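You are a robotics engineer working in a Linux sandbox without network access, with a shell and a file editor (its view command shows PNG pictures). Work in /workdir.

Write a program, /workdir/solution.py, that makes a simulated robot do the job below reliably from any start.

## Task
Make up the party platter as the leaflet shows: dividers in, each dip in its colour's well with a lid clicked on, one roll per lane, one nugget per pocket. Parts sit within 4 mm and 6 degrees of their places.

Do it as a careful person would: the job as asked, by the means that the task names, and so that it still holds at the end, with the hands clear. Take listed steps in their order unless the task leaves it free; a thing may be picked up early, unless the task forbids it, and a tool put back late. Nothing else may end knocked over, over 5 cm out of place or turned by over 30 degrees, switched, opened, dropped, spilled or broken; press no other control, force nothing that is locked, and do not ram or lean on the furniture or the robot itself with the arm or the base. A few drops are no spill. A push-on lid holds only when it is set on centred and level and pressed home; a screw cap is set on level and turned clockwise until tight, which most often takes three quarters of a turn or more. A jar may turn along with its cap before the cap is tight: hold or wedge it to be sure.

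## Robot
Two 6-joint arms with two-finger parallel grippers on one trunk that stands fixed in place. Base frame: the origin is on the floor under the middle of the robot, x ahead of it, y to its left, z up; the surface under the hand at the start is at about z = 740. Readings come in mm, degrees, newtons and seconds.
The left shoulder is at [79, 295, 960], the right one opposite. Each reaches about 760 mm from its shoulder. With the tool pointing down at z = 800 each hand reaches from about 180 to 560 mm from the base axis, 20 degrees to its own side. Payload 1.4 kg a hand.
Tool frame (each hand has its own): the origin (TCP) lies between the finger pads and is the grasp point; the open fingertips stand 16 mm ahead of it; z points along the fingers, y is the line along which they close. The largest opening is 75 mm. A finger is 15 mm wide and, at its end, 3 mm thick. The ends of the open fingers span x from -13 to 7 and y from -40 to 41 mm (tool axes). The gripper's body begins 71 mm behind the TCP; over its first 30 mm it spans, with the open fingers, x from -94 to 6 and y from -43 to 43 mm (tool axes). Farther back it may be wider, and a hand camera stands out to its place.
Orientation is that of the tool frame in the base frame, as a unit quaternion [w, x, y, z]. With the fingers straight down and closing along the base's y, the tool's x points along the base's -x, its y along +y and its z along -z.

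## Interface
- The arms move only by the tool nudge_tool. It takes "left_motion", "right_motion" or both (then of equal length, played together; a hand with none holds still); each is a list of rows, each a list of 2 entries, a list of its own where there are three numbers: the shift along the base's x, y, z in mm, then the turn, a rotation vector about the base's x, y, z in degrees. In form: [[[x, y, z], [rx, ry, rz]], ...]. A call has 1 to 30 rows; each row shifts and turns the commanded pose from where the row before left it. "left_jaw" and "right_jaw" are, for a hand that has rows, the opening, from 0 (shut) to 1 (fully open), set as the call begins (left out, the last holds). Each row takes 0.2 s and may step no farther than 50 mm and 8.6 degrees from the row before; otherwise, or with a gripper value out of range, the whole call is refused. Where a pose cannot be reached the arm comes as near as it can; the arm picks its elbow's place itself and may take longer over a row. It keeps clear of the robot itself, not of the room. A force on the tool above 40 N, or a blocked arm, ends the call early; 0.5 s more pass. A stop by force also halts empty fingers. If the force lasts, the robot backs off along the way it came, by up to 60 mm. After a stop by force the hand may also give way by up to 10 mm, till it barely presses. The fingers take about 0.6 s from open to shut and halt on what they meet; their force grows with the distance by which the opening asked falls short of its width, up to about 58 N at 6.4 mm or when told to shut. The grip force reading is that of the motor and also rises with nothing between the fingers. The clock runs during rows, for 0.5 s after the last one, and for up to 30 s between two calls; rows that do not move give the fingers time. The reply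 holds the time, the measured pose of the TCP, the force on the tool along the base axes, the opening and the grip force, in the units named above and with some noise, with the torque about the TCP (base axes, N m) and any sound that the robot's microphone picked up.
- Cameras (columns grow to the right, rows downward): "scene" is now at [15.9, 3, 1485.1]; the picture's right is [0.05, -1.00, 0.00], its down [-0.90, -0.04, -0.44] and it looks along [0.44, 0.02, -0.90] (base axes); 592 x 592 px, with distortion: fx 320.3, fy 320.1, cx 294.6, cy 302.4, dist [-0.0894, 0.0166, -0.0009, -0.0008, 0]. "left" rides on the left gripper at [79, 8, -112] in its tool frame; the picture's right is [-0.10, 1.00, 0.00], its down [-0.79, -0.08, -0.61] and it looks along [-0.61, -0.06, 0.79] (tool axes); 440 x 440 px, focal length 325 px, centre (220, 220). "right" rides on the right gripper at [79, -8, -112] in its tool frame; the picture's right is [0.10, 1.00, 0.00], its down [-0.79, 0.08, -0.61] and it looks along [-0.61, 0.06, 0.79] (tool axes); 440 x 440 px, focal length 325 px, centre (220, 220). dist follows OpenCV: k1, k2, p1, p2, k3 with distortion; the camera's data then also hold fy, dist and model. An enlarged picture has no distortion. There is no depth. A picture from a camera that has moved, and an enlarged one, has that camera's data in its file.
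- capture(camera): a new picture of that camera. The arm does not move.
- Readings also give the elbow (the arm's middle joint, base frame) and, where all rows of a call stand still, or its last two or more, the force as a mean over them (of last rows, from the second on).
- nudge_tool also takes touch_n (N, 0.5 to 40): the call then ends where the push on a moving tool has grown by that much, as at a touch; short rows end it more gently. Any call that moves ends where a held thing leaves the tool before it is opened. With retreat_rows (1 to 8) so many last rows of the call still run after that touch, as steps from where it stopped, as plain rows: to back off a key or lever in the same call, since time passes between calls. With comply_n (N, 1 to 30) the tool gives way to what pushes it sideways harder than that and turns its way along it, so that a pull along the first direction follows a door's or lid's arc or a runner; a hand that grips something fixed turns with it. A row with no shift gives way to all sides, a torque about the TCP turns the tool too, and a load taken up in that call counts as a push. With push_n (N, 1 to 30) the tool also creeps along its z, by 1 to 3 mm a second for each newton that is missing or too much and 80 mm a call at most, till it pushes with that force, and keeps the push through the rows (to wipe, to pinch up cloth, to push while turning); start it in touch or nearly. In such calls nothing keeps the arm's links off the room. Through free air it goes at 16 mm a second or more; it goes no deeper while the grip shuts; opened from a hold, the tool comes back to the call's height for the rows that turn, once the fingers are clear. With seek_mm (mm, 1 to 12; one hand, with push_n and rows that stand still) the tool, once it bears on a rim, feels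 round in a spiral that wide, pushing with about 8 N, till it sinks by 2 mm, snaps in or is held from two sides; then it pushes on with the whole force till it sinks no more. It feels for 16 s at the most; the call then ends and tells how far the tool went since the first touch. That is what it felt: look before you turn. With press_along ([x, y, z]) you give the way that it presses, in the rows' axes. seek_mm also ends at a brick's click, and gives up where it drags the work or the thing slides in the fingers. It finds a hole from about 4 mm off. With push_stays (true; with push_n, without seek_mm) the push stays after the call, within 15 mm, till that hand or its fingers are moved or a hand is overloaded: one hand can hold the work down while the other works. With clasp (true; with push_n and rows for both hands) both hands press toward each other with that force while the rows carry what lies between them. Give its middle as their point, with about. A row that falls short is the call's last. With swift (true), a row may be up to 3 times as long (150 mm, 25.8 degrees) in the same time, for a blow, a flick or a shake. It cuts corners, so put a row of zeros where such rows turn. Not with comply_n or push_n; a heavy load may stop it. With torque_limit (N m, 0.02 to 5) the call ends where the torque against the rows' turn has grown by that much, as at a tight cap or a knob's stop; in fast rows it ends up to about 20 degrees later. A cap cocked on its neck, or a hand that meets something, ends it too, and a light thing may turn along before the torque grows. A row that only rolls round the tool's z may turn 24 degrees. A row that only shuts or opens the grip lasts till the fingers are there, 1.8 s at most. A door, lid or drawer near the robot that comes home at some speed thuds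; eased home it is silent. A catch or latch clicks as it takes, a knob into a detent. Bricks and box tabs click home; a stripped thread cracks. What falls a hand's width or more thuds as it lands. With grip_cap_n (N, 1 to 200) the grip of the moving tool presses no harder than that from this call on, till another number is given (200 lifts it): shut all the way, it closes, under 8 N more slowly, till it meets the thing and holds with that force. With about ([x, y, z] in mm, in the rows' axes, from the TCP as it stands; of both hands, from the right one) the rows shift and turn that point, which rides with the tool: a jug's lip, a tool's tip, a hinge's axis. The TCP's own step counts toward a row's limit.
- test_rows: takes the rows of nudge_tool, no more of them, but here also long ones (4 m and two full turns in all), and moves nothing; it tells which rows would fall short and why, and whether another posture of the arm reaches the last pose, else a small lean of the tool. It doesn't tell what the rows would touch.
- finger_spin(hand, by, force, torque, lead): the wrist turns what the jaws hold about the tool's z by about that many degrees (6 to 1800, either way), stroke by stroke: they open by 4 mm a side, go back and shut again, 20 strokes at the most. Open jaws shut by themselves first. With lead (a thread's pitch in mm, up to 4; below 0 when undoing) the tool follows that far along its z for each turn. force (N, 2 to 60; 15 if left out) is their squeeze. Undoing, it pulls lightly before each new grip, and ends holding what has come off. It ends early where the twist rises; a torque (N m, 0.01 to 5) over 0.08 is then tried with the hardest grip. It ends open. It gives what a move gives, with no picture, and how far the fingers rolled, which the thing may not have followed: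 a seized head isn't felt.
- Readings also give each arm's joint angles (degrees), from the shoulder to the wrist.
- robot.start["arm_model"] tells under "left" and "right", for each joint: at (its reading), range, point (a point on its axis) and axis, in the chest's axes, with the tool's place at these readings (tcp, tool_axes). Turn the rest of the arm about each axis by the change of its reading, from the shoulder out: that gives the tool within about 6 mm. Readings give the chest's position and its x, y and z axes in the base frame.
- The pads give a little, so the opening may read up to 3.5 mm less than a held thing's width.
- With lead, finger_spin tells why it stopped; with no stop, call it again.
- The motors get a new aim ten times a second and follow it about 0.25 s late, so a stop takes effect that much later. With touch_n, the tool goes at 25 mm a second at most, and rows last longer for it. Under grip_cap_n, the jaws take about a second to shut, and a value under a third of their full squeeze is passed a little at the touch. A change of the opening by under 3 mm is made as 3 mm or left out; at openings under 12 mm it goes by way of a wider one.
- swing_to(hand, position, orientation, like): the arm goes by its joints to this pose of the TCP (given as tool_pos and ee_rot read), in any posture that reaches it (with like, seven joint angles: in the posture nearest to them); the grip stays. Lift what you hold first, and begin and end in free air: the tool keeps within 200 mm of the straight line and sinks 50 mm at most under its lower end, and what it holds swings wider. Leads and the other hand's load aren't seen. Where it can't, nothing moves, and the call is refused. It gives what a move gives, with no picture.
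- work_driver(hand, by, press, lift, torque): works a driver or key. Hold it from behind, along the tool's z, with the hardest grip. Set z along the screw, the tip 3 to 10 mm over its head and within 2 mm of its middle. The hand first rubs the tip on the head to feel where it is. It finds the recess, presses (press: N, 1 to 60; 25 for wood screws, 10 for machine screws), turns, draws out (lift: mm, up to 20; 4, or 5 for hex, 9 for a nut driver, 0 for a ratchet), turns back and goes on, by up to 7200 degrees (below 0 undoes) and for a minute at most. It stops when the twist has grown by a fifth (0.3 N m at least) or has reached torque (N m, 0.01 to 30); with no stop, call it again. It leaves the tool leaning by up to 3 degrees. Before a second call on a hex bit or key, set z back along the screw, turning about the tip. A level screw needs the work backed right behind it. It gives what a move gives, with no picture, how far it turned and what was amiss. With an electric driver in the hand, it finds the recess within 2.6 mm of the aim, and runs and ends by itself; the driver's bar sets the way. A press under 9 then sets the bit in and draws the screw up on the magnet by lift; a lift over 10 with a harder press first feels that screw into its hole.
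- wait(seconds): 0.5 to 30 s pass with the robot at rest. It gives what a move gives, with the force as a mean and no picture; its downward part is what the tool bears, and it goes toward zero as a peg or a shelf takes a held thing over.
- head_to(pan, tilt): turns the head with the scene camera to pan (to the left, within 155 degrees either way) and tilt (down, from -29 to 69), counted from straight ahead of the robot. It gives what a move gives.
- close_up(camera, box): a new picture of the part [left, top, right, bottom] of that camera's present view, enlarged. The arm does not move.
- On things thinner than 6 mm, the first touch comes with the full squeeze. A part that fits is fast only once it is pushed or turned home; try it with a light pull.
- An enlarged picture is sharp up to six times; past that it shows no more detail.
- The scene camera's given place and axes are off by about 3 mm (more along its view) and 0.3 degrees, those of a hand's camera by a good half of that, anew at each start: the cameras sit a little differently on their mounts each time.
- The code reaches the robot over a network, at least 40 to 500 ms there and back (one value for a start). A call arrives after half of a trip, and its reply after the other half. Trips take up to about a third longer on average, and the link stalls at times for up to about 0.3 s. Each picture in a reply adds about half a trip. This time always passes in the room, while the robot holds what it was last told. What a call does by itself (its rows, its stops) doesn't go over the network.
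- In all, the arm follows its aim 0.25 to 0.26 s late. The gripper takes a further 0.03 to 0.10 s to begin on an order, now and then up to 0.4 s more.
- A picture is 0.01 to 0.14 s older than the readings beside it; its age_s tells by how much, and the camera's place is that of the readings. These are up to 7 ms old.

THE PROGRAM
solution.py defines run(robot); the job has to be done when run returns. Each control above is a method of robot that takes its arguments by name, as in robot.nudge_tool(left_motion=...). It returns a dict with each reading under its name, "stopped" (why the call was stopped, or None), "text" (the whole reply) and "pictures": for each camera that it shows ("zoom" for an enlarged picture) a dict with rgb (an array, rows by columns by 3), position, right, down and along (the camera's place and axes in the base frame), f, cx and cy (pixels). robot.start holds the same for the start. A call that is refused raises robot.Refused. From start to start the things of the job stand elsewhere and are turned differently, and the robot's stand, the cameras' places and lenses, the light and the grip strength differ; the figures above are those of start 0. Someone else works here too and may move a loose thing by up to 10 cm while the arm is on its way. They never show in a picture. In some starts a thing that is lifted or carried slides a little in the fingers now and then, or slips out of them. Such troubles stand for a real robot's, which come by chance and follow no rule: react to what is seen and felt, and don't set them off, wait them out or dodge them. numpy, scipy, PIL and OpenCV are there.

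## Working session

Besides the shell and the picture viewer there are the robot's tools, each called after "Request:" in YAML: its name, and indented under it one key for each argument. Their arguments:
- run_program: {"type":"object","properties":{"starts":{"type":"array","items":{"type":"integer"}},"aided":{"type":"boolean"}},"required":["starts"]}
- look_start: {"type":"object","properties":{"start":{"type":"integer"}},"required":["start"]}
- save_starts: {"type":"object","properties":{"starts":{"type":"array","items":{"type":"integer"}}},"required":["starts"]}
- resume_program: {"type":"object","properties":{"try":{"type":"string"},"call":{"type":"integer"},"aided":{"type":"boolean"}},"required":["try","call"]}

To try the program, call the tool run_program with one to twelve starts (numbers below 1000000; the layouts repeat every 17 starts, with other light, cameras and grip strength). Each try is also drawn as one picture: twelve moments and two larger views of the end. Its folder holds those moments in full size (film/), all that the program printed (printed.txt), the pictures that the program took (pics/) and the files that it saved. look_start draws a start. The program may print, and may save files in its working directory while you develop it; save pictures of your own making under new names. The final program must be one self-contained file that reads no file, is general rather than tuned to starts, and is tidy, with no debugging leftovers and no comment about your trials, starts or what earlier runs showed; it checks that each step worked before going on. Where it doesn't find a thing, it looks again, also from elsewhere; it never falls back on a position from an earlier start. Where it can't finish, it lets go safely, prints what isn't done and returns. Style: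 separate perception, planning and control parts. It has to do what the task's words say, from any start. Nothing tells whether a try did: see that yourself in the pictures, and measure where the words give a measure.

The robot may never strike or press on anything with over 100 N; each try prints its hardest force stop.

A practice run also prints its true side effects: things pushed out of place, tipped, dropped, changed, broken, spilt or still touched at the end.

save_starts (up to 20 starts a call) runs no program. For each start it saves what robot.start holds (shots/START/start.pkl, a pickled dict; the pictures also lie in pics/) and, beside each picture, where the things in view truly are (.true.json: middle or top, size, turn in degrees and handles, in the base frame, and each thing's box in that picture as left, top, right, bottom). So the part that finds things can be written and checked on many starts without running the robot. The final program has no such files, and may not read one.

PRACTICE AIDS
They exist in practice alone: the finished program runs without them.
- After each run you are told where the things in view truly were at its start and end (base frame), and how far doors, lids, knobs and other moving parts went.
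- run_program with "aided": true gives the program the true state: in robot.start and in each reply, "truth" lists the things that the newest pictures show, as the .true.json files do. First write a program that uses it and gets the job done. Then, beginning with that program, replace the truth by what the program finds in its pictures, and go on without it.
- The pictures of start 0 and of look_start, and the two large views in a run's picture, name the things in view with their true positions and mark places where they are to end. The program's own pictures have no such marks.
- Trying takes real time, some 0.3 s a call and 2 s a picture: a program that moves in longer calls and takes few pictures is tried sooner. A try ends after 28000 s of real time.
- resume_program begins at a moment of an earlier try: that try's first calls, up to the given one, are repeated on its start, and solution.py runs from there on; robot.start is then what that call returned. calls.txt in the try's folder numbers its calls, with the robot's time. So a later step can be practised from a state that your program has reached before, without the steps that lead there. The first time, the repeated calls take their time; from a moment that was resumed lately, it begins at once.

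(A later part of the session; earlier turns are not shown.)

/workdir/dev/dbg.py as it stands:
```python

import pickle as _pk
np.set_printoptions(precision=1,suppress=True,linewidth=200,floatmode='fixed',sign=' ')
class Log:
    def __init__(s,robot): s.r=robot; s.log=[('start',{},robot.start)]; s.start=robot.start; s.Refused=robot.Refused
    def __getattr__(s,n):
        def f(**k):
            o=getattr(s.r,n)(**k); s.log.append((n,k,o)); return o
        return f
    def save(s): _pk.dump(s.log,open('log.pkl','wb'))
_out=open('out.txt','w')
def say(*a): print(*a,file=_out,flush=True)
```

```bash
cd /workdir && ls && wc -l src/* && cat build.sh && ls runs 2>/dev/null | tail -3
```

```text
build.sh
dev
lib.py
mont.py
out.txt
pics
runs
shots
solution.py
src
start0
tmp
   142 src/10_geometry.py
   119 src/20_robot.py
   135 src/30_parts.py
   267 src/40_views.py
   159 src/50_platter.py
   219 src/55_sight.py
    54 src/57_furniture.py
   288 src/60_table.py
    44 src/65_cameras.py
   153 src/70_room.py
   318 src/75_moves.py
   145 src/80_arm.py
   307 src/85_handling.py
   217 src/90_job.py
  2567 total
#!/bin/bash
# build.sh -> lib.py (all of src) ; build.sh dev/x.py -> solution.py = lib + dev/dbg.py + x ; build.sh final -> solution.py = lib
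cd /workdir; cat src/*.py > lib.py
if [ "$1" = final ]; then cp lib.py solution.py; elif [ -n "$1" ]; then cat lib.py dev/dbg.py "$@" > solution.py; fi
048_start178
048_start183
048_start184
```

```bash
cd /workdir && cat src/85_handling.py
```

```text
# ======================================================================================
# Control: taking, putting and pressing
# ======================================================================================

PARKED = np.array([-38.0, -8, 97, 72, 90, 0])


@dataclass
class Load:
    """A part in a hand."""
    move: Move
    taken: np.ndarray          # the part in the tool's frame, as it was gripped
    held: np.ndarray           # the same, as last seen
    origin: np.ndarray         # where it was taken from
    gap: float
    goal: np.ndarray           # in the frame of the platter, if it lies on that
    attempts: int = 0


class Hands:
    """Carries out single moves, one arm at a time, and checks each against the cameras and the readings."""
    SETTLE = 6                 # rows that it takes a hand to stand quite still
    GROPING = np.array([(0, 0, 0), (1.5, 0, 0), (0, 1.2, 0), (0, -1.2, 0), (-1.5, 0, 0), (0, 0, 0), (3, 0, 0), (-3, 0, 0)])

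    def __init__(self, arms, table, cameras):
        self.arms, self.table, self.cameras = arms, table, cameras
        self.load = None

    def other(self, arm):
        return next(other for other in self.arms.values() if other is not arm)

    # ---- through free air

    def outline(self, arm, gap):
        """Points of a hand and of what it holds, in the tool's frame."""
        points = hand_points(gap, gap)
        if self.load and self.load.move.hand == arm.hand:
            half = self.load.move.part.kind.half
            points = np.vstack([points, apply(self.load.held, surface(-half, half, 20))])
        return points

    def rise(self, arm):
        """Lifts a hand clear of the table; an arm that is nearly straight also draws it in."""
        for _ in range(4):
            tool = arm.pose
            lowest = apply(tool, self.outline(arm, arm.gap))[:, 2].min()
            if lowest > CARRY_HEIGHT - 12:
                return
            inward = unit((shoulder(arm.hand) - tool[:3, 3]) * [1, 1, 0])
            lines = [arm.line_to(shifted(hovering(tool, lowest), inward * pull)) for pull in (0, 15, 40)]
            arm.follow(next((line for line in lines if line[:, 2].min() > min(JOINT_LOW[2], arm.joints[2] - 1)), lines[-1]), 7)
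        raise Setback(f"the {arm.hand} hand does not come free")

    def go(self, arm, q, gap=None):
        if np.isnan(q).any():
            raise Setback(f"the {arm.hand} arm does not reach")
        self.rise(arm)
        room = Room(self.table, without=self.load.move.part if self.load else None)
        widest = max(arm.gap, gap or 0)
        for stops in ([q], [PARKED * [0.3, 1, 1, 1, 1, 1], q]):
            legs = [route(arm.model, room, start, end, self.outline(arm, widest), widest)
                    for start, end in zip([arm.joints, *stops], stops)]
            if all(leg is not None for leg in legs):
                return arm.follow(np.vstack(legs), 25 if self.load else 35, gap, self.SETTLE)
        raise Setback(f"the {arm.hand} arm finds no free way")

    def park(self, arm):
        if abs(arm.joints - PARKED).max() > 4:
            self.go(arm, PARKED)

    def travel(self, arm, tool, gap=None):
        self.park(self.other(arm))
        self.go(arm, arm.model.joints(tool), gap)

    def look_at(self, arm, target, yaw, tilt=0.0, distance=280.0):
        """A view of a point from the hand's camera, if the arm finds a pose for it."""
        tool = lookout(arm.model, Room(self.table), target, yaw, tilt, distance)
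        if tool is not None:
            self.travel(arm, tool, FULL_GAP)
            return self.cameras.capture(arm.hand)

    def watch(self, arm, target):
        """Puts a hand where it sees a point from its own side and leaves room for the other hand there."""
        room, side = Room(self.table), SIDE[arm.hand]
        room.fence(target[1] - side * 100, side)
        tool = lookout(arm.model, room, target + UP * 30, 90 * side, 10, 380)
        self.go(arm, PARKED if tool is None else arm.model.joints(tool), 0)

    # ---- the fingers

    def tip_room(self, tool, narrowest, widest):
        """How far the fingertips stay above the ground between two openings."""
        tips = apply(tool, np.vstack([finger_points(gap, gap + 2) for gap in np.arange(narrowest, max(widest, narrowest) + 1, 2)]))
        return (tips[:, 2] - self.table.ground(tips)).min()

    def clear_tips(self, arm, narrowest, widest, headroom=0.8):
        """Lifts a hand a little if its fingertips would scrape the ground."""
        for _ in range(2):
            lack = headroom - self.tip_room(arm.pose, narrowest, widest)
            if lack > 0:
                arm.glide(shifted(arm.pose, UP * min(lack + 0.7, 3)), 3)

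    def let_go(self, arm, gap):
        """Opens the fingers; where something holds them back, it eases off and tries a little higher."""
        self.clear_tips(arm, arm.gap, gap, 1.8 if self.load.move.part.kind.give else 0.8)
        arm.set_gap(gap)
        if arm.gap < gap - 3:
            arm.set_gap(arm.gap - 1)
            arm.glide(shifted(arm.pose, UP * 4), 3)
            arm.set_gap(gap)
        self.load = None

    # ---- taking

    def approach(self, move, leniency):
        """Brings the hand over a part and looks at it and its neighbours; tells whether it lies as thought."""
        arm, part, before = self.arms[move.hand], move.part, move.part.pose
        above = hovering(part.pose @ move.grip, part.corners[:, 2].min())
        self.travel(arm, above, move.pick_gap)
        view = self.cameras.capture(arm.hand)
        if view.clear(view.project(part.corners)).mean() < 0.4:
            view = self.look_at(arm, part.centre, 0, -30) or view
            self.travel(arm, above, move.pick_gap)
        if self.table.on_platter(part.pose, 40):
            self.table.sight(view)
        fit = self.table.locate(part, [view], 9)
        if not convincing(part.kind, fit, leniency):
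            self.table.forget([part])
            self.table.false_leads.append(part.centre)
            raise Setback(f"the {part.kind.name} is not where it was")
        part.pose = fit.pose
        self.check_neighbours(part, view)
        if part.pose[:3, 0] @ before[:3, 0] < 0:
            move.turn_round()
            before = before @ frame(R=rz(180))
        return norm(difference(part.pose, before)[3:]) < 25

    def check_neighbours(self, part, view):
        near = [other for other in self.table.around(part, 110) if view.sighted or not self.table.on_platter(other.pose)]
        doubtful = self.table.review([view], near)
        if doubtful and self.table.review([self.cameras.close_up(part.centre + block([130, 130, 0]))], doubtful):
            raise Setback(f"something near the {part.kind.name} has been moved")

    def grip(self, arm, move):
        """Shuts the fingers. A soft part that is held off its middle would swing out of too light a grip."""
        kind = move.part.kind
        arm.shut(kind.grip_force)
        if kind.give and abs(apply(move.grip, [0, 0, FINGER_TIP - 5])[0]) > 8:
            for more in (0.3, 0.6):
                if arm.gap > 2 * kind.half[1] - kind.give + 0.3:
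                    arm.set_gap(move.pick_gap)
                    arm.shut(kind.grip_force + more)

    def take(self, move):
        arm, part, kind = self.arms[move.hand], move.part, move.part.kind
        tool, tips = part.pose @ move.grip, [[0, 0, FINGER_TIP]]
        above = hovering(tool, part.corners[:, 2].min())
        arm.trim_gap(move.pick_gap)
        entry = part.corners[:, 2].max() - apply(tool, tips)[0, 2]
        if not arm.come_down(tool, way_out(tool), entry, tips, min((move.pick_gap - move.width) / 2 - 1, 2)):
            raise Setback(f"the fingers do not get down beside the {kind.name}")
        leaning = abs(tool[2, 1]) > 0.3      # then the lower finger leaves the ground as it shuts
        self.clear_tips(arm, move.width - kind.give, move.width if leaning else move.pick_gap)
        try:
            self.grip(arm, move)
            if not (arm.grips and move.width - 8 < arm.gap < move.width + 3):
                raise Setback(f"the fingers missed the {kind.name}")
        except Setback:
            arm.set_gap(move.pick_gap)
            raise
        planned = inverse(move.grip)
        held = changed(planned, difference(inverse(arm.pose) @ part.pose, planned) * [1, 0, 1, 0, 1, 0])
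        goal = inverse(self.table.platter) @ move.goal if self.table.on_platter(move.goal) else None
        self.load = Load(move, held, held, arm.pose @ held, arm.gap, goal)
        arm.back_off(shifted(arm.pose, (above - tool)[:3, 3]))

    def rake(self, move):
        """Draws a part along the table with the backs of the shut fingers."""
        arm, part = self.arms[move.hand], move.part
        tool, pull = part.pose @ move.grip, (move.goal - part.pose)[:3, 3] * [1, 1, 0]
        if not arm.come_down(tool, way_out(tool), 15, [[0, 0, FINGER_TIP]], 1.5):
            raise Setback(f"the fingers do not get down behind the {part.kind.name}")
        arm.glide(shifted(tool, pull - UP * move.dip), 4)
        part.pose = shifted(part.pose, pull - 4 * unit(pull))
        arm.back_off(hovering(arm.pose, part.corners[:, 2].min()))

    def weigh_up_load(self, views):
        """Measures how the load lies in the hand; tells whether it is still there."""
        load, part, arm = self.load, self.load.move.part, self.arms[self.load.move.hand]
        tool = views[0].pose @ inverse(arm.model.mount)
        part.pose, kind = tool @ load.held, part.kind
        axes = np.kron(np.eye(2), tool[:3, :3])
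        shape = squashed(kind, load.held[1, :3], load.move.width - arm.gap - PAD_GIVE) if kind.give else kind
        masks, doubt = [(view, self.table.hiding(view, part)) for view in views], axes @ IN_HAND[kind] @ axes.T
        fit = fit_part(shape, masks, tool @ load.taken, doubt, part.pose, 7)
        slid = fit_part(shape, masks, fit.pose, 4 * doubt, reach=10)
        if slid.matched > 1.2 * fit.matched and convincing(kind, slid, 0.3):
            fit, load.taken = slid, inverse(tool) @ slid.pose
        if convincing(kind, fit, 0.3):
            part.pose = fit.pose
        load.held = inverse(arm.pose) @ part.pose
        return arm.grips and abs(arm.gap - load.gap) < 12

    def check_load(self):
        """Forgets a load that is no longer in the hand."""
        if self.load:
            arm = self.arms[self.load.move.hand]
            arm.call([arm.STILL] * 10)
            if not self.weigh_up_load([self.cameras.capture(arm.hand)]):
                self.table.forget([self.load.move.part])
                self.load = None

    # ---- putting

    def views_of(self, part, arm, on_platter):
        """A hand's view of a part. It sees too little of a divider: the other cameras add to that."""
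        own = self.cameras.capture(arm.hand)
        if not on_platter:
            return [own]
        further = [self.cameras.capture(self.other(arm).hand), self.cameras.platter()] if part.kind is DIVIDER else []
        seen = self.table.sight_all([own, *further])
        if not seen and not self.table.sight(self.cameras.platter()):
            raise Setback("the platter is not where it was")
        return [own] + [view for view in seen if view is not own]

    def lower(self, goal):
        """Brings the load down to a pose; tells whether it got there."""
        kind, arm = self.load.move.part.kind, self.arms[self.load.move.hand]
        tool = goal @ inverse(self.load.held)
        if kind.give:
            tool = shifted(tool, UP * np.clip(2.8 - self.tip_room(tool, arm.gap, arm.gap + 10), 0, 3))
        ends = apply(self.load.held, [(x * kind.half[0] * (not kind.round), 0, 0) for x in (-1, 1)])
        arm.come_down(tool, way_out(tool), kind.entry, ends, 0.9 if kind is DIVIDER else 1.3)
        if kind is DIVIDER and arm.JAMMED < arm.above(tool) < RING_TOP - FLOOR + 3:
            arm.feel_in()
        self.table.calibration.loosen_platter(0.25, 0.06)
        return arm.above(tool) < arm.JAMMED + 3 * kind.food

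    def put(self, goal):
        """Sets the load down at a pose and draws the hand back."""
        load, part, arm = self.load, self.load.move.part, self.arms[self.load.move.hand]
        relative, on_platter = inverse(self.table.platter) @ goal, self.table.on_platter(goal)
        tool = goal @ inverse(load.held)
        lift = (hovering(tool, goal[2, 3] - part.kind.half[2]) - tool)[:3, 3]
        if part.kind is DIVIDER and on_platter:
            self.watch(self.other(arm), goal[:3, 3])
        else:
            self.park(self.other(arm))
        self.go(arm, arm.model.joints(shifted(tool, lift)))
        arm.heard = ""
        for aside in np.zeros((3, 3)) if part.kind.food else self.GROPING @ rz(heading(tool)).T:
            part.pose = arm.pose @ load.held
            if not self.weigh_up_load(self.views_of(part, arm, on_platter)):
                raise Setback(f"the {part.kind.name} slipped out")
            goal = self.table.platter @ relative if on_platter else goal
            if self.lower(shifted(goal, aside)):
                break
            arm.back_off(shifted(goal @ inverse(load.held), lift), self.SETTLE)
        else:
            raise Setback(f"the {part.kind.name} does not go in")
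        part.pose = arm.pose @ load.held
        self.let_go(arm, max(load.move.release_gap, arm.gap + 6))
        arm.back_off(shifted(arm.pose, lift), self.SETTLE)

    def check_put(self, move):
        """Sees where a part has come to rest."""
        arm, part, table = self.arms[move.hand], move.part, self.table
        views = self.views_of(part, arm, table.on_platter(part.pose))
        fit = table.locate(part, views, likely=table.resting(CUP, part.pose)[0] if part.kind is CUP else None)
        if not convincing(part.kind, fit, 0.2):
            raise Setback(f"the {part.kind.name} is not where it was put")
        part.pose = fit.pose
        self.check_neighbours(part, views[0])

    def press(self, lid, hand, tool):
        """Presses a lid home with shut fingertips; tells whether it clicked."""
        arm, above = self.arms[hand], hovering(tool, lid.centre[2])
        self.travel(arm, above, 0)
        arm.heard = ""
        arm.come_down(shifted(tool, UP), UP, 2, [[0, 0, FINGER_TIP]], 2)
        for force in (12, 22, 30):
            if not arm.clicked:
                arm.push_down(force)
        arm.back_off(above)
        self.table.calibration.loosen_platter(0.25, 0.06)
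        return arm.clicked

    def leave(self):
        """Sets down whatever is still held, back where it came from, and takes both hands away."""
        if self.load:
            with suppress(Setback):
                self.put(self.load.origin)
        if self.load:
            with suppress(Setback):
                self.set_down_here()
        for arm in self.arms.values():
            with suppress(Setback):
                self.park(arm)

    def set_down_here(self):
        arm = self.arms[self.load.move.hand]
        foot = apply(arm.pose, self.outline(arm, arm.gap))[:, 2].min()
        with suppress(Setback):
            arm.come_down(shifted(arm.pose, UP * (TABLE - foot)), UP, foot - TABLE, [[0, 0, 0]], np.inf)
        self.let_go(arm, self.load.move.pick_gap)
```

```bash
cd /workdir && cat src/80_arm.py src/90_job.py
```

```text
# ======================================================================================
# Control: one arm
# ======================================================================================

class Setback(Exception):
    """A step did not go as planned; the job looks again and tries anew."""


class Arm:
    """Moves one arm to true poses, making up for its errors and for the friction in its joints."""
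    STILL = [[0.0, 0.0, 0.0], [0.0, 0.0, 0.0]]
    FRICTION = np.array([0.1, 0.3, 0.1, 0.14, 0.15, 0.14])     # how far a joint's aim leads it while it turns
    CHANCE = np.array([0.3, 0.2, 0.55, 0.55, 0.3, 0.3])        # the share of a joint's miss that will not recur
    JAMMED = 4.0

    def __init__(self, robot, hand, calibration):
        self.robot, self.hand, self.calibration = robot, hand, calibration
        self.reply, self.lead, self.heard = robot.start, np.zeros(6), ""

    @property
    def model(self):
        return self.calibration.arm(self.hand)

    @property
    def joints(self):
        """The joints' readings, refined by that of the tool's position, which is finer."""
        q = np.delete(self.reply[self.hand + "_joint angles"], 2)
        tool, *nudged = forward(self.hand, q + np.vstack([np.zeros(6), np.eye(6) / 10]))[:, :3, 3]
        J = (nudged - tool).T * 10
        return q + J.T @ np.linalg.solve(J @ J.T + 2 * np.eye(3), self.reply[self.hand + "_tool_pos"] - tool)

    @property
    def pose(self):
        return self.model.true_pose(self.joints)

    @property
    def gap(self):
        return float(self.reply[self.hand + "_finger_gap"])

    @property
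    def grips(self):
        return self.gap > 1.2

    @property
    def clicked(self):
        return "snap" in self.heard or "click" in self.heard

    def call(self, rows, **options):
        try:
            self.reply = self.robot.nudge_tool(**{self.hand + "_motion": rows}, **options)
        except self.robot.Refused as refusal:
            raise Setback(f"a move of the {self.hand} arm was refused: {refusal}") from refusal
        self.heard += str(self.reply.get("heard") or "")

    def send(self, rows, gap=None, **options):
        if gap is not None:
            options[self.hand + "_jaw"] = float(np.clip(gap / FULL_GAP, 0, 1))
        for first in range(0, len(rows), 30):
            self.call(rows[first:first + 30], **options)
            if self.reply["stopped"] or "out of reach" in self.reply["text"]:
                self.lead = np.zeros(6)
                raise Setback(f"the {self.hand} arm was stopped: {self.reply['stopped'] or 'out of reach'}")

    def follow(self, path, speed, gap=None, rest=2):
        """Takes the arm through a list of joint angles, at most `speed` mm in a row, and lets it come to rest."""
        if np.isnan(path).any():
            raise Setback(f"the {self.hand} arm does not reach")
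        q, lead = self.joints, self.lead
        aims = [q + lead]
        for target in path:
            lead = lead + ramp(abs(target - q), 0.03, 0.15) * (self.FRICTION * np.sign(target - q) - lead)
            aims += [q + lead] * (len(aims) == 1 and len(path) > 1) + [target + lead]
            q = target
        poses = [forward(self.hand, aims[0])]
        for a, b in zip(aims, aims[1:]):
            shift, turn = np.linalg.norm(difference(forward(self.hand, b), poses[-1]).reshape(2, 3), axis=1)
            count = int(max(shift, turn * 3, turn * speed / 7, abs(b - a)[2] * 7) / speed) + 1
            poses += list(forward(self.hand, np.linspace(a, b, count + 1)[1:]))
        rows = [difference(b, a).reshape(2, 3).tolist() for a, b in zip(poses, poses[1:])]
        self.send(rows + [self.STILL] * rest, gap)
        self.lead = lead + self.CHANCE * np.clip(q - self.joints, -1.5, 1.5)

    def line_to(self, goal):
        """The joint angles along a straight line to a pose."""
        model, here = self.model, self.pose
        way = difference(goal, here)
        count = int(max(norm(way[:3]) / 6, norm(way[3:]) / 2)) + 1
        return np.array([model.joints(changed(here, way * k / count)) for k in range(1, count + 1)])

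    def glide(self, goal, speed=7.0, rest=2):
        self.follow(self.line_to(goal), speed, rest=rest)

    def above(self, goal, way=UP):
        return float((self.pose - goal)[:3, 3] @ way)

    def back_off(self, goal, rest=2):
        """Rises to a pose, even if the command has sunk far beyond what the tool was pressing on."""
        for _ in range(5):
            self.glide(goal, rest=rest)
            if self.above(goal) > -8:
                return
        raise Setback(f"the {self.hand} hand does not come free")

    def come_down(self, goal, way, entry, points, tolerance):
        """Comes down on a pose in stages, each of which makes up for the miss of the one before.

        It passes the height `entry` only once some points of the tool are in line within a tolerance,
        and it stops where the tool is held up. Tells whether it got there.
        """
        for height in (15, 9, 5.5, 3.5, 3, 2.5, 2.5, 2.5, 2.5):
            self.glide(shifted(goal, way * (entry + height)), 7 if height > 10 else 3)
            off = np.cross(apply(self.pose, points) - apply(goal, points), way)
            if height < 4 and np.linalg.norm(off, axis=1).max() < tolerance:
                break
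        for height in np.linspace(entry, 0, int(entry / 7) + 3)[1:]:
            for _ in range(2):
                self.glide(shifted(goal, way * height), 3)
                if self.above(goal, way) < height + (self.JAMMED if height else 1.5):
                    break
            if self.above(goal, way) > height + self.JAMMED:
                return False
        return True

    def set_gap(self, gap):
        self.send([self.STILL] * 6, gap)

    def trim_gap(self, gap):
        """Sets the opening closely; a small change goes by way of a narrower one."""
        if 0.7 < abs(self.gap - gap) < JAW_STEP + 0.5:
            self.set_gap(gap - 2.5 * JAW_STEP)
        if abs(self.gap - gap) > 0.7:
            self.set_gap(gap)

    def shut(self, force):
        self.send([self.STILL] * 9, 0, grip_cap_n=force)

    def push_down(self, force, **options):
        self.call([self.STILL] * 10, push_n=force, press_along=[0, 0, -1], **options)
        self.lead = np.zeros(6)

    def feel_in(self):
        """Feels round for the opening on whose rim the load stands."""
        self.push_down(9, seek_mm=3.5)


# ======================================================================================
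# The job
# ======================================================================================

class Job:
    ALLOWED = np.array([4.0, 6.0])     # mm and degrees off a place
    TRIES_PER_PLACE = 6

    def __init__(self, robot):
        self.calibration = Calibration()
        self.table = Table(self.calibration)
        self.arms = {hand: Arm(robot, hand, self.calibration) for hand in SIDE}
        self.cameras = Cameras(robot, self.arms, self.table)
        self.hands = Hands(self.arms, self.table, self.cameras)
        self.steps_behind, self.setbacks, self.patience = set(), 0, 30

    # ---- looking

    def find_platter(self):
        """Gives a close view of the platter, after searching the whole table for it if need be."""
        view = self.cameras.platter()
        if self.table.sight(view):
            return view
        old = self.table.platter
        self.calibration.loosen_platter(10, 3, search_platter(self.cameras.overview()))
        self.table.carry_along(old)
        view = self.cameras.platter()
        if not self.table.sight(view):
            raise Setback("the platter is not to be seen")
        return view

    def survey(self):
        """Brings the knowledge of the table up to date, from the scene camera."""
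        table = self.table
        for arm in self.arms.values():
            self.hands.park(arm)
        held = self.hands.load and self.hands.load.move.part
        if held:
            held.pose = self.arms[self.hands.load.move.hand].pose @ self.hands.load.held
        views = [self.find_platter(), *self.cameras.sides()]
        table.forget(table.review(views, [part for part in table.parts if part is not held]))
        for kind in table.missing():
            table.search(kind, views)
        return views

    def search_closely(self, views):
        """Looks for missing parts with the hands' cameras, first where the scene camera sees least."""
        table = self.table
        spots = [(x, board[1, 3] + y) for x in (195, 640, 420) for y in (70, -70) for board in table.boards]
        for x, y in spots + [(x, table.platter[1, 3]) for x in (195, 400)]:
            left = y > table.platter[1, 3]
            if any(kind.food == left for kind in table.missing()) or table.missing() and x == 420:
                arm = self.arms["left" if left else "right"]
                view = self.hands.look_at(arm, np.array([x, y, TABLE + 15]), 0, -30 if x < 300 else 0)
                views += [view] * bool(view)
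                for kind in table.missing():
                    table.search(kind, views[-1:])
        if CUP in table.missing():
            table.search_fallen(views)
        for kind in table.missing():
            table.search(kind, views, leniency=0.3)

    def calibrate(self, arm):
        """Learns an arm's errors from views of the platter; they count only if it stayed in place."""
        for _ in range(3):
            before = copy.deepcopy(vars(self.calibration))
            centre = self.table.platter[:3, 3] + UP * 10
            bearing = np.arctan2(*(centre - shoulder(arm.hand))[1::-1]) / DEG
            views = (self.hands.look_at(arm, centre, bearing + yaw * SIDE[arm.hand], tilt, distance)
                     for yaw, tilt, distance in ((0, 0, 300), (55, 10, 250), (-50, 0, 300), (-10, -20, 300)))
            sights = sum(bool(view) and self.table.sight(view) for view in views)
            self.hands.park(arm)
            if self.table.sight(self.cameras.platter()) and sights >= 3:
                return
            vars(self.calibration).update(before)
            self.survey()
        raise Setback(f"the {arm.hand} camera does not find the platter")

    def get_ready(self):
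        table = self.table
        for arm in self.arms.values():
            arm.follow(np.linspace(arm.joints, PARKED, 12)[1:], 35, FULL_GAP)
        overview = self.cameras.overview()
        self.calibration.loosen_platter(10, 3, search_platter(overview))
        table.read_ring_colours(self.find_platter())
        table.boards, table.leaflet = search_furniture(overview, table.platter)
        for arm in self.arms.values():
            self.calibrate(arm)
        table.boards, table.leaflet = search_furniture(self.cameras.overview(), table.platter)
        table.boards = [BOARD_PATTERN.refine(view, board) for view, board in zip(self.cameras.sides(), table.boards)]
        self.search_closely(self.survey())
        table.clips = [table.resting(DIVIDER, divider.pose)[0] for divider in table.parts_of(DIVIDER)]

    # ---- doing

    def in_place(self, place, leniency=1.0):
        """Whether a place holds its part: with a good margin at no leniency, just within the allowance at full."""
        part = self.table.occupant(place)
        limits = place.kind.near_enough + leniency * np.maximum(self.ALLOWED - place.kind.near_enough, 0)
        return bool(part) and self.table.suits(part, place) and all(self.table.miss(part, place) < limits)

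    def seated(self, place):
        """Less margin will do after some tries, and once the job has gone on to a later step."""
        leniency = max(ramp(place.tries, 2, 5), 0.7 * (place.kind in self.steps_behind))
        return self.in_place(place, leniency) and not place.balked

    def done(self, place):
        return place.clicked if place.kind is LID else self.seated(place)

    def open_places(self, kind):
        places = self.table.places_of(kind)
        if kind is LID:
            places = [place for place, well in zip(places, self.table.places_of(CUP)) if self.in_place(well)]
        return [place for place in places if not self.done(place) and place.tries < self.TRIES_PER_PLACE]

    def advance(self, places):
        """Does one thing toward filling some places; tells whether there was any."""
        place, planner = places[0], Planner(self.table, self.setbacks)
        if place.kind is LID and self.seated(place):
            lid = self.table.occupant(place)
            place.clicked = self.hands.press(lid, *planner.press(lid))
            place.balked = not place.clicked
            return True
        move = planner.next_move([place for place in places if not self.seated(place)])
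        if not move:
            return False
        if self.hands.approach(move, 0.2 + 0.2 * ramp(self.setbacks, 2, 6)) and Planner(self.table).still_possible(move):
            self.carry_out(move)
        else:
            self.setbacks += 0.5
        return True

    def carry_out(self, move):
        if not move.width:
            self.hands.rake(move)
            self.search_closely(self.survey())
        elif move.place and self.seated(move.place) and not move.part.kind.food:
            move.place.tries += 1
        else:
            self.hands.take(move)
            if move.place:
                move.place.tries += 1
                move.place.balked = False
            self.deliver(move, move.goal)

    def deliver(self, move, goal):
        """Puts the load down; a lid may go home with that already."""
        self.hands.put(goal)
        if move.place and move.part.kind is LID:
            move.place.clicked = self.arms[move.hand].clicked
        self.hands.check_put(move)

    def recover(self, setback):
        print("Trying anew:", setback)
        self.setbacks += 1
        self.hands.check_load()
        views = self.survey()
        if self.hands.load:
            self.unload(self.hands.load)
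        else:
            self.search_closely(views)

    def unload(self, load):
        """Takes a load on to its place if it can still get there, or else back, or else to any free spot."""
        move, planner = load.move, Planner(self.table)
        goal = move.goal if load.goal is None else self.table.platter @ load.goal
        load.attempts += 1
        if load.attempts > 2 or not planner.still_reachable(move, goal):
            refuge = planner.refuge(move, load.held) if load.attempts > 3 else None
            goal = load.origin if refuge is None else refuge
        self.deliver(move, goal)

    def do_step(self, kind):
        """Works on the places of one kind until all are filled, or it runs out of tries or of moves."""
        self.setbacks, setback, idle = 0, None, 0
        for _ in range(6 * kind.count + 8):
            try:
                if setback:
                    self.recover(setback)
                elif not self.open_places(kind):
                    self.survey()
                places, setback = self.open_places(kind), None
                if not places or idle == 3:
                    return
                if not self.advance(places):
                    idle += 1
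                    raise Setback(f"no {kind.name} is found that can be put in")
            except Setback as error:
                setback, self.patience = error, self.patience - 1
                if not self.patience:
                    raise

    def work(self):
        self.get_ready()
        for _ in range(3):
            for kind, _ in LEAFLET_STEPS:
                if self.open_places(kind):
                    self.do_step(kind)
                self.steps_behind.add(kind)

    def report(self):
        undone = [place for place in self.table.places
                  if not (self.done(place) or place.kind is not LID and self.in_place(place))]
        for place in undone:
            print(f"Not done: {place.kind.name} {self.table.places_of(place.kind).index(place) + 1}")
        if not undone:
            print("The platter is made up.")


def run(robot):
    job = Job(robot)
    try:
        job.work()
    except Setback as setback:
        print("Giving up:", setback)
    job.hands.leave()
    job.report()
```

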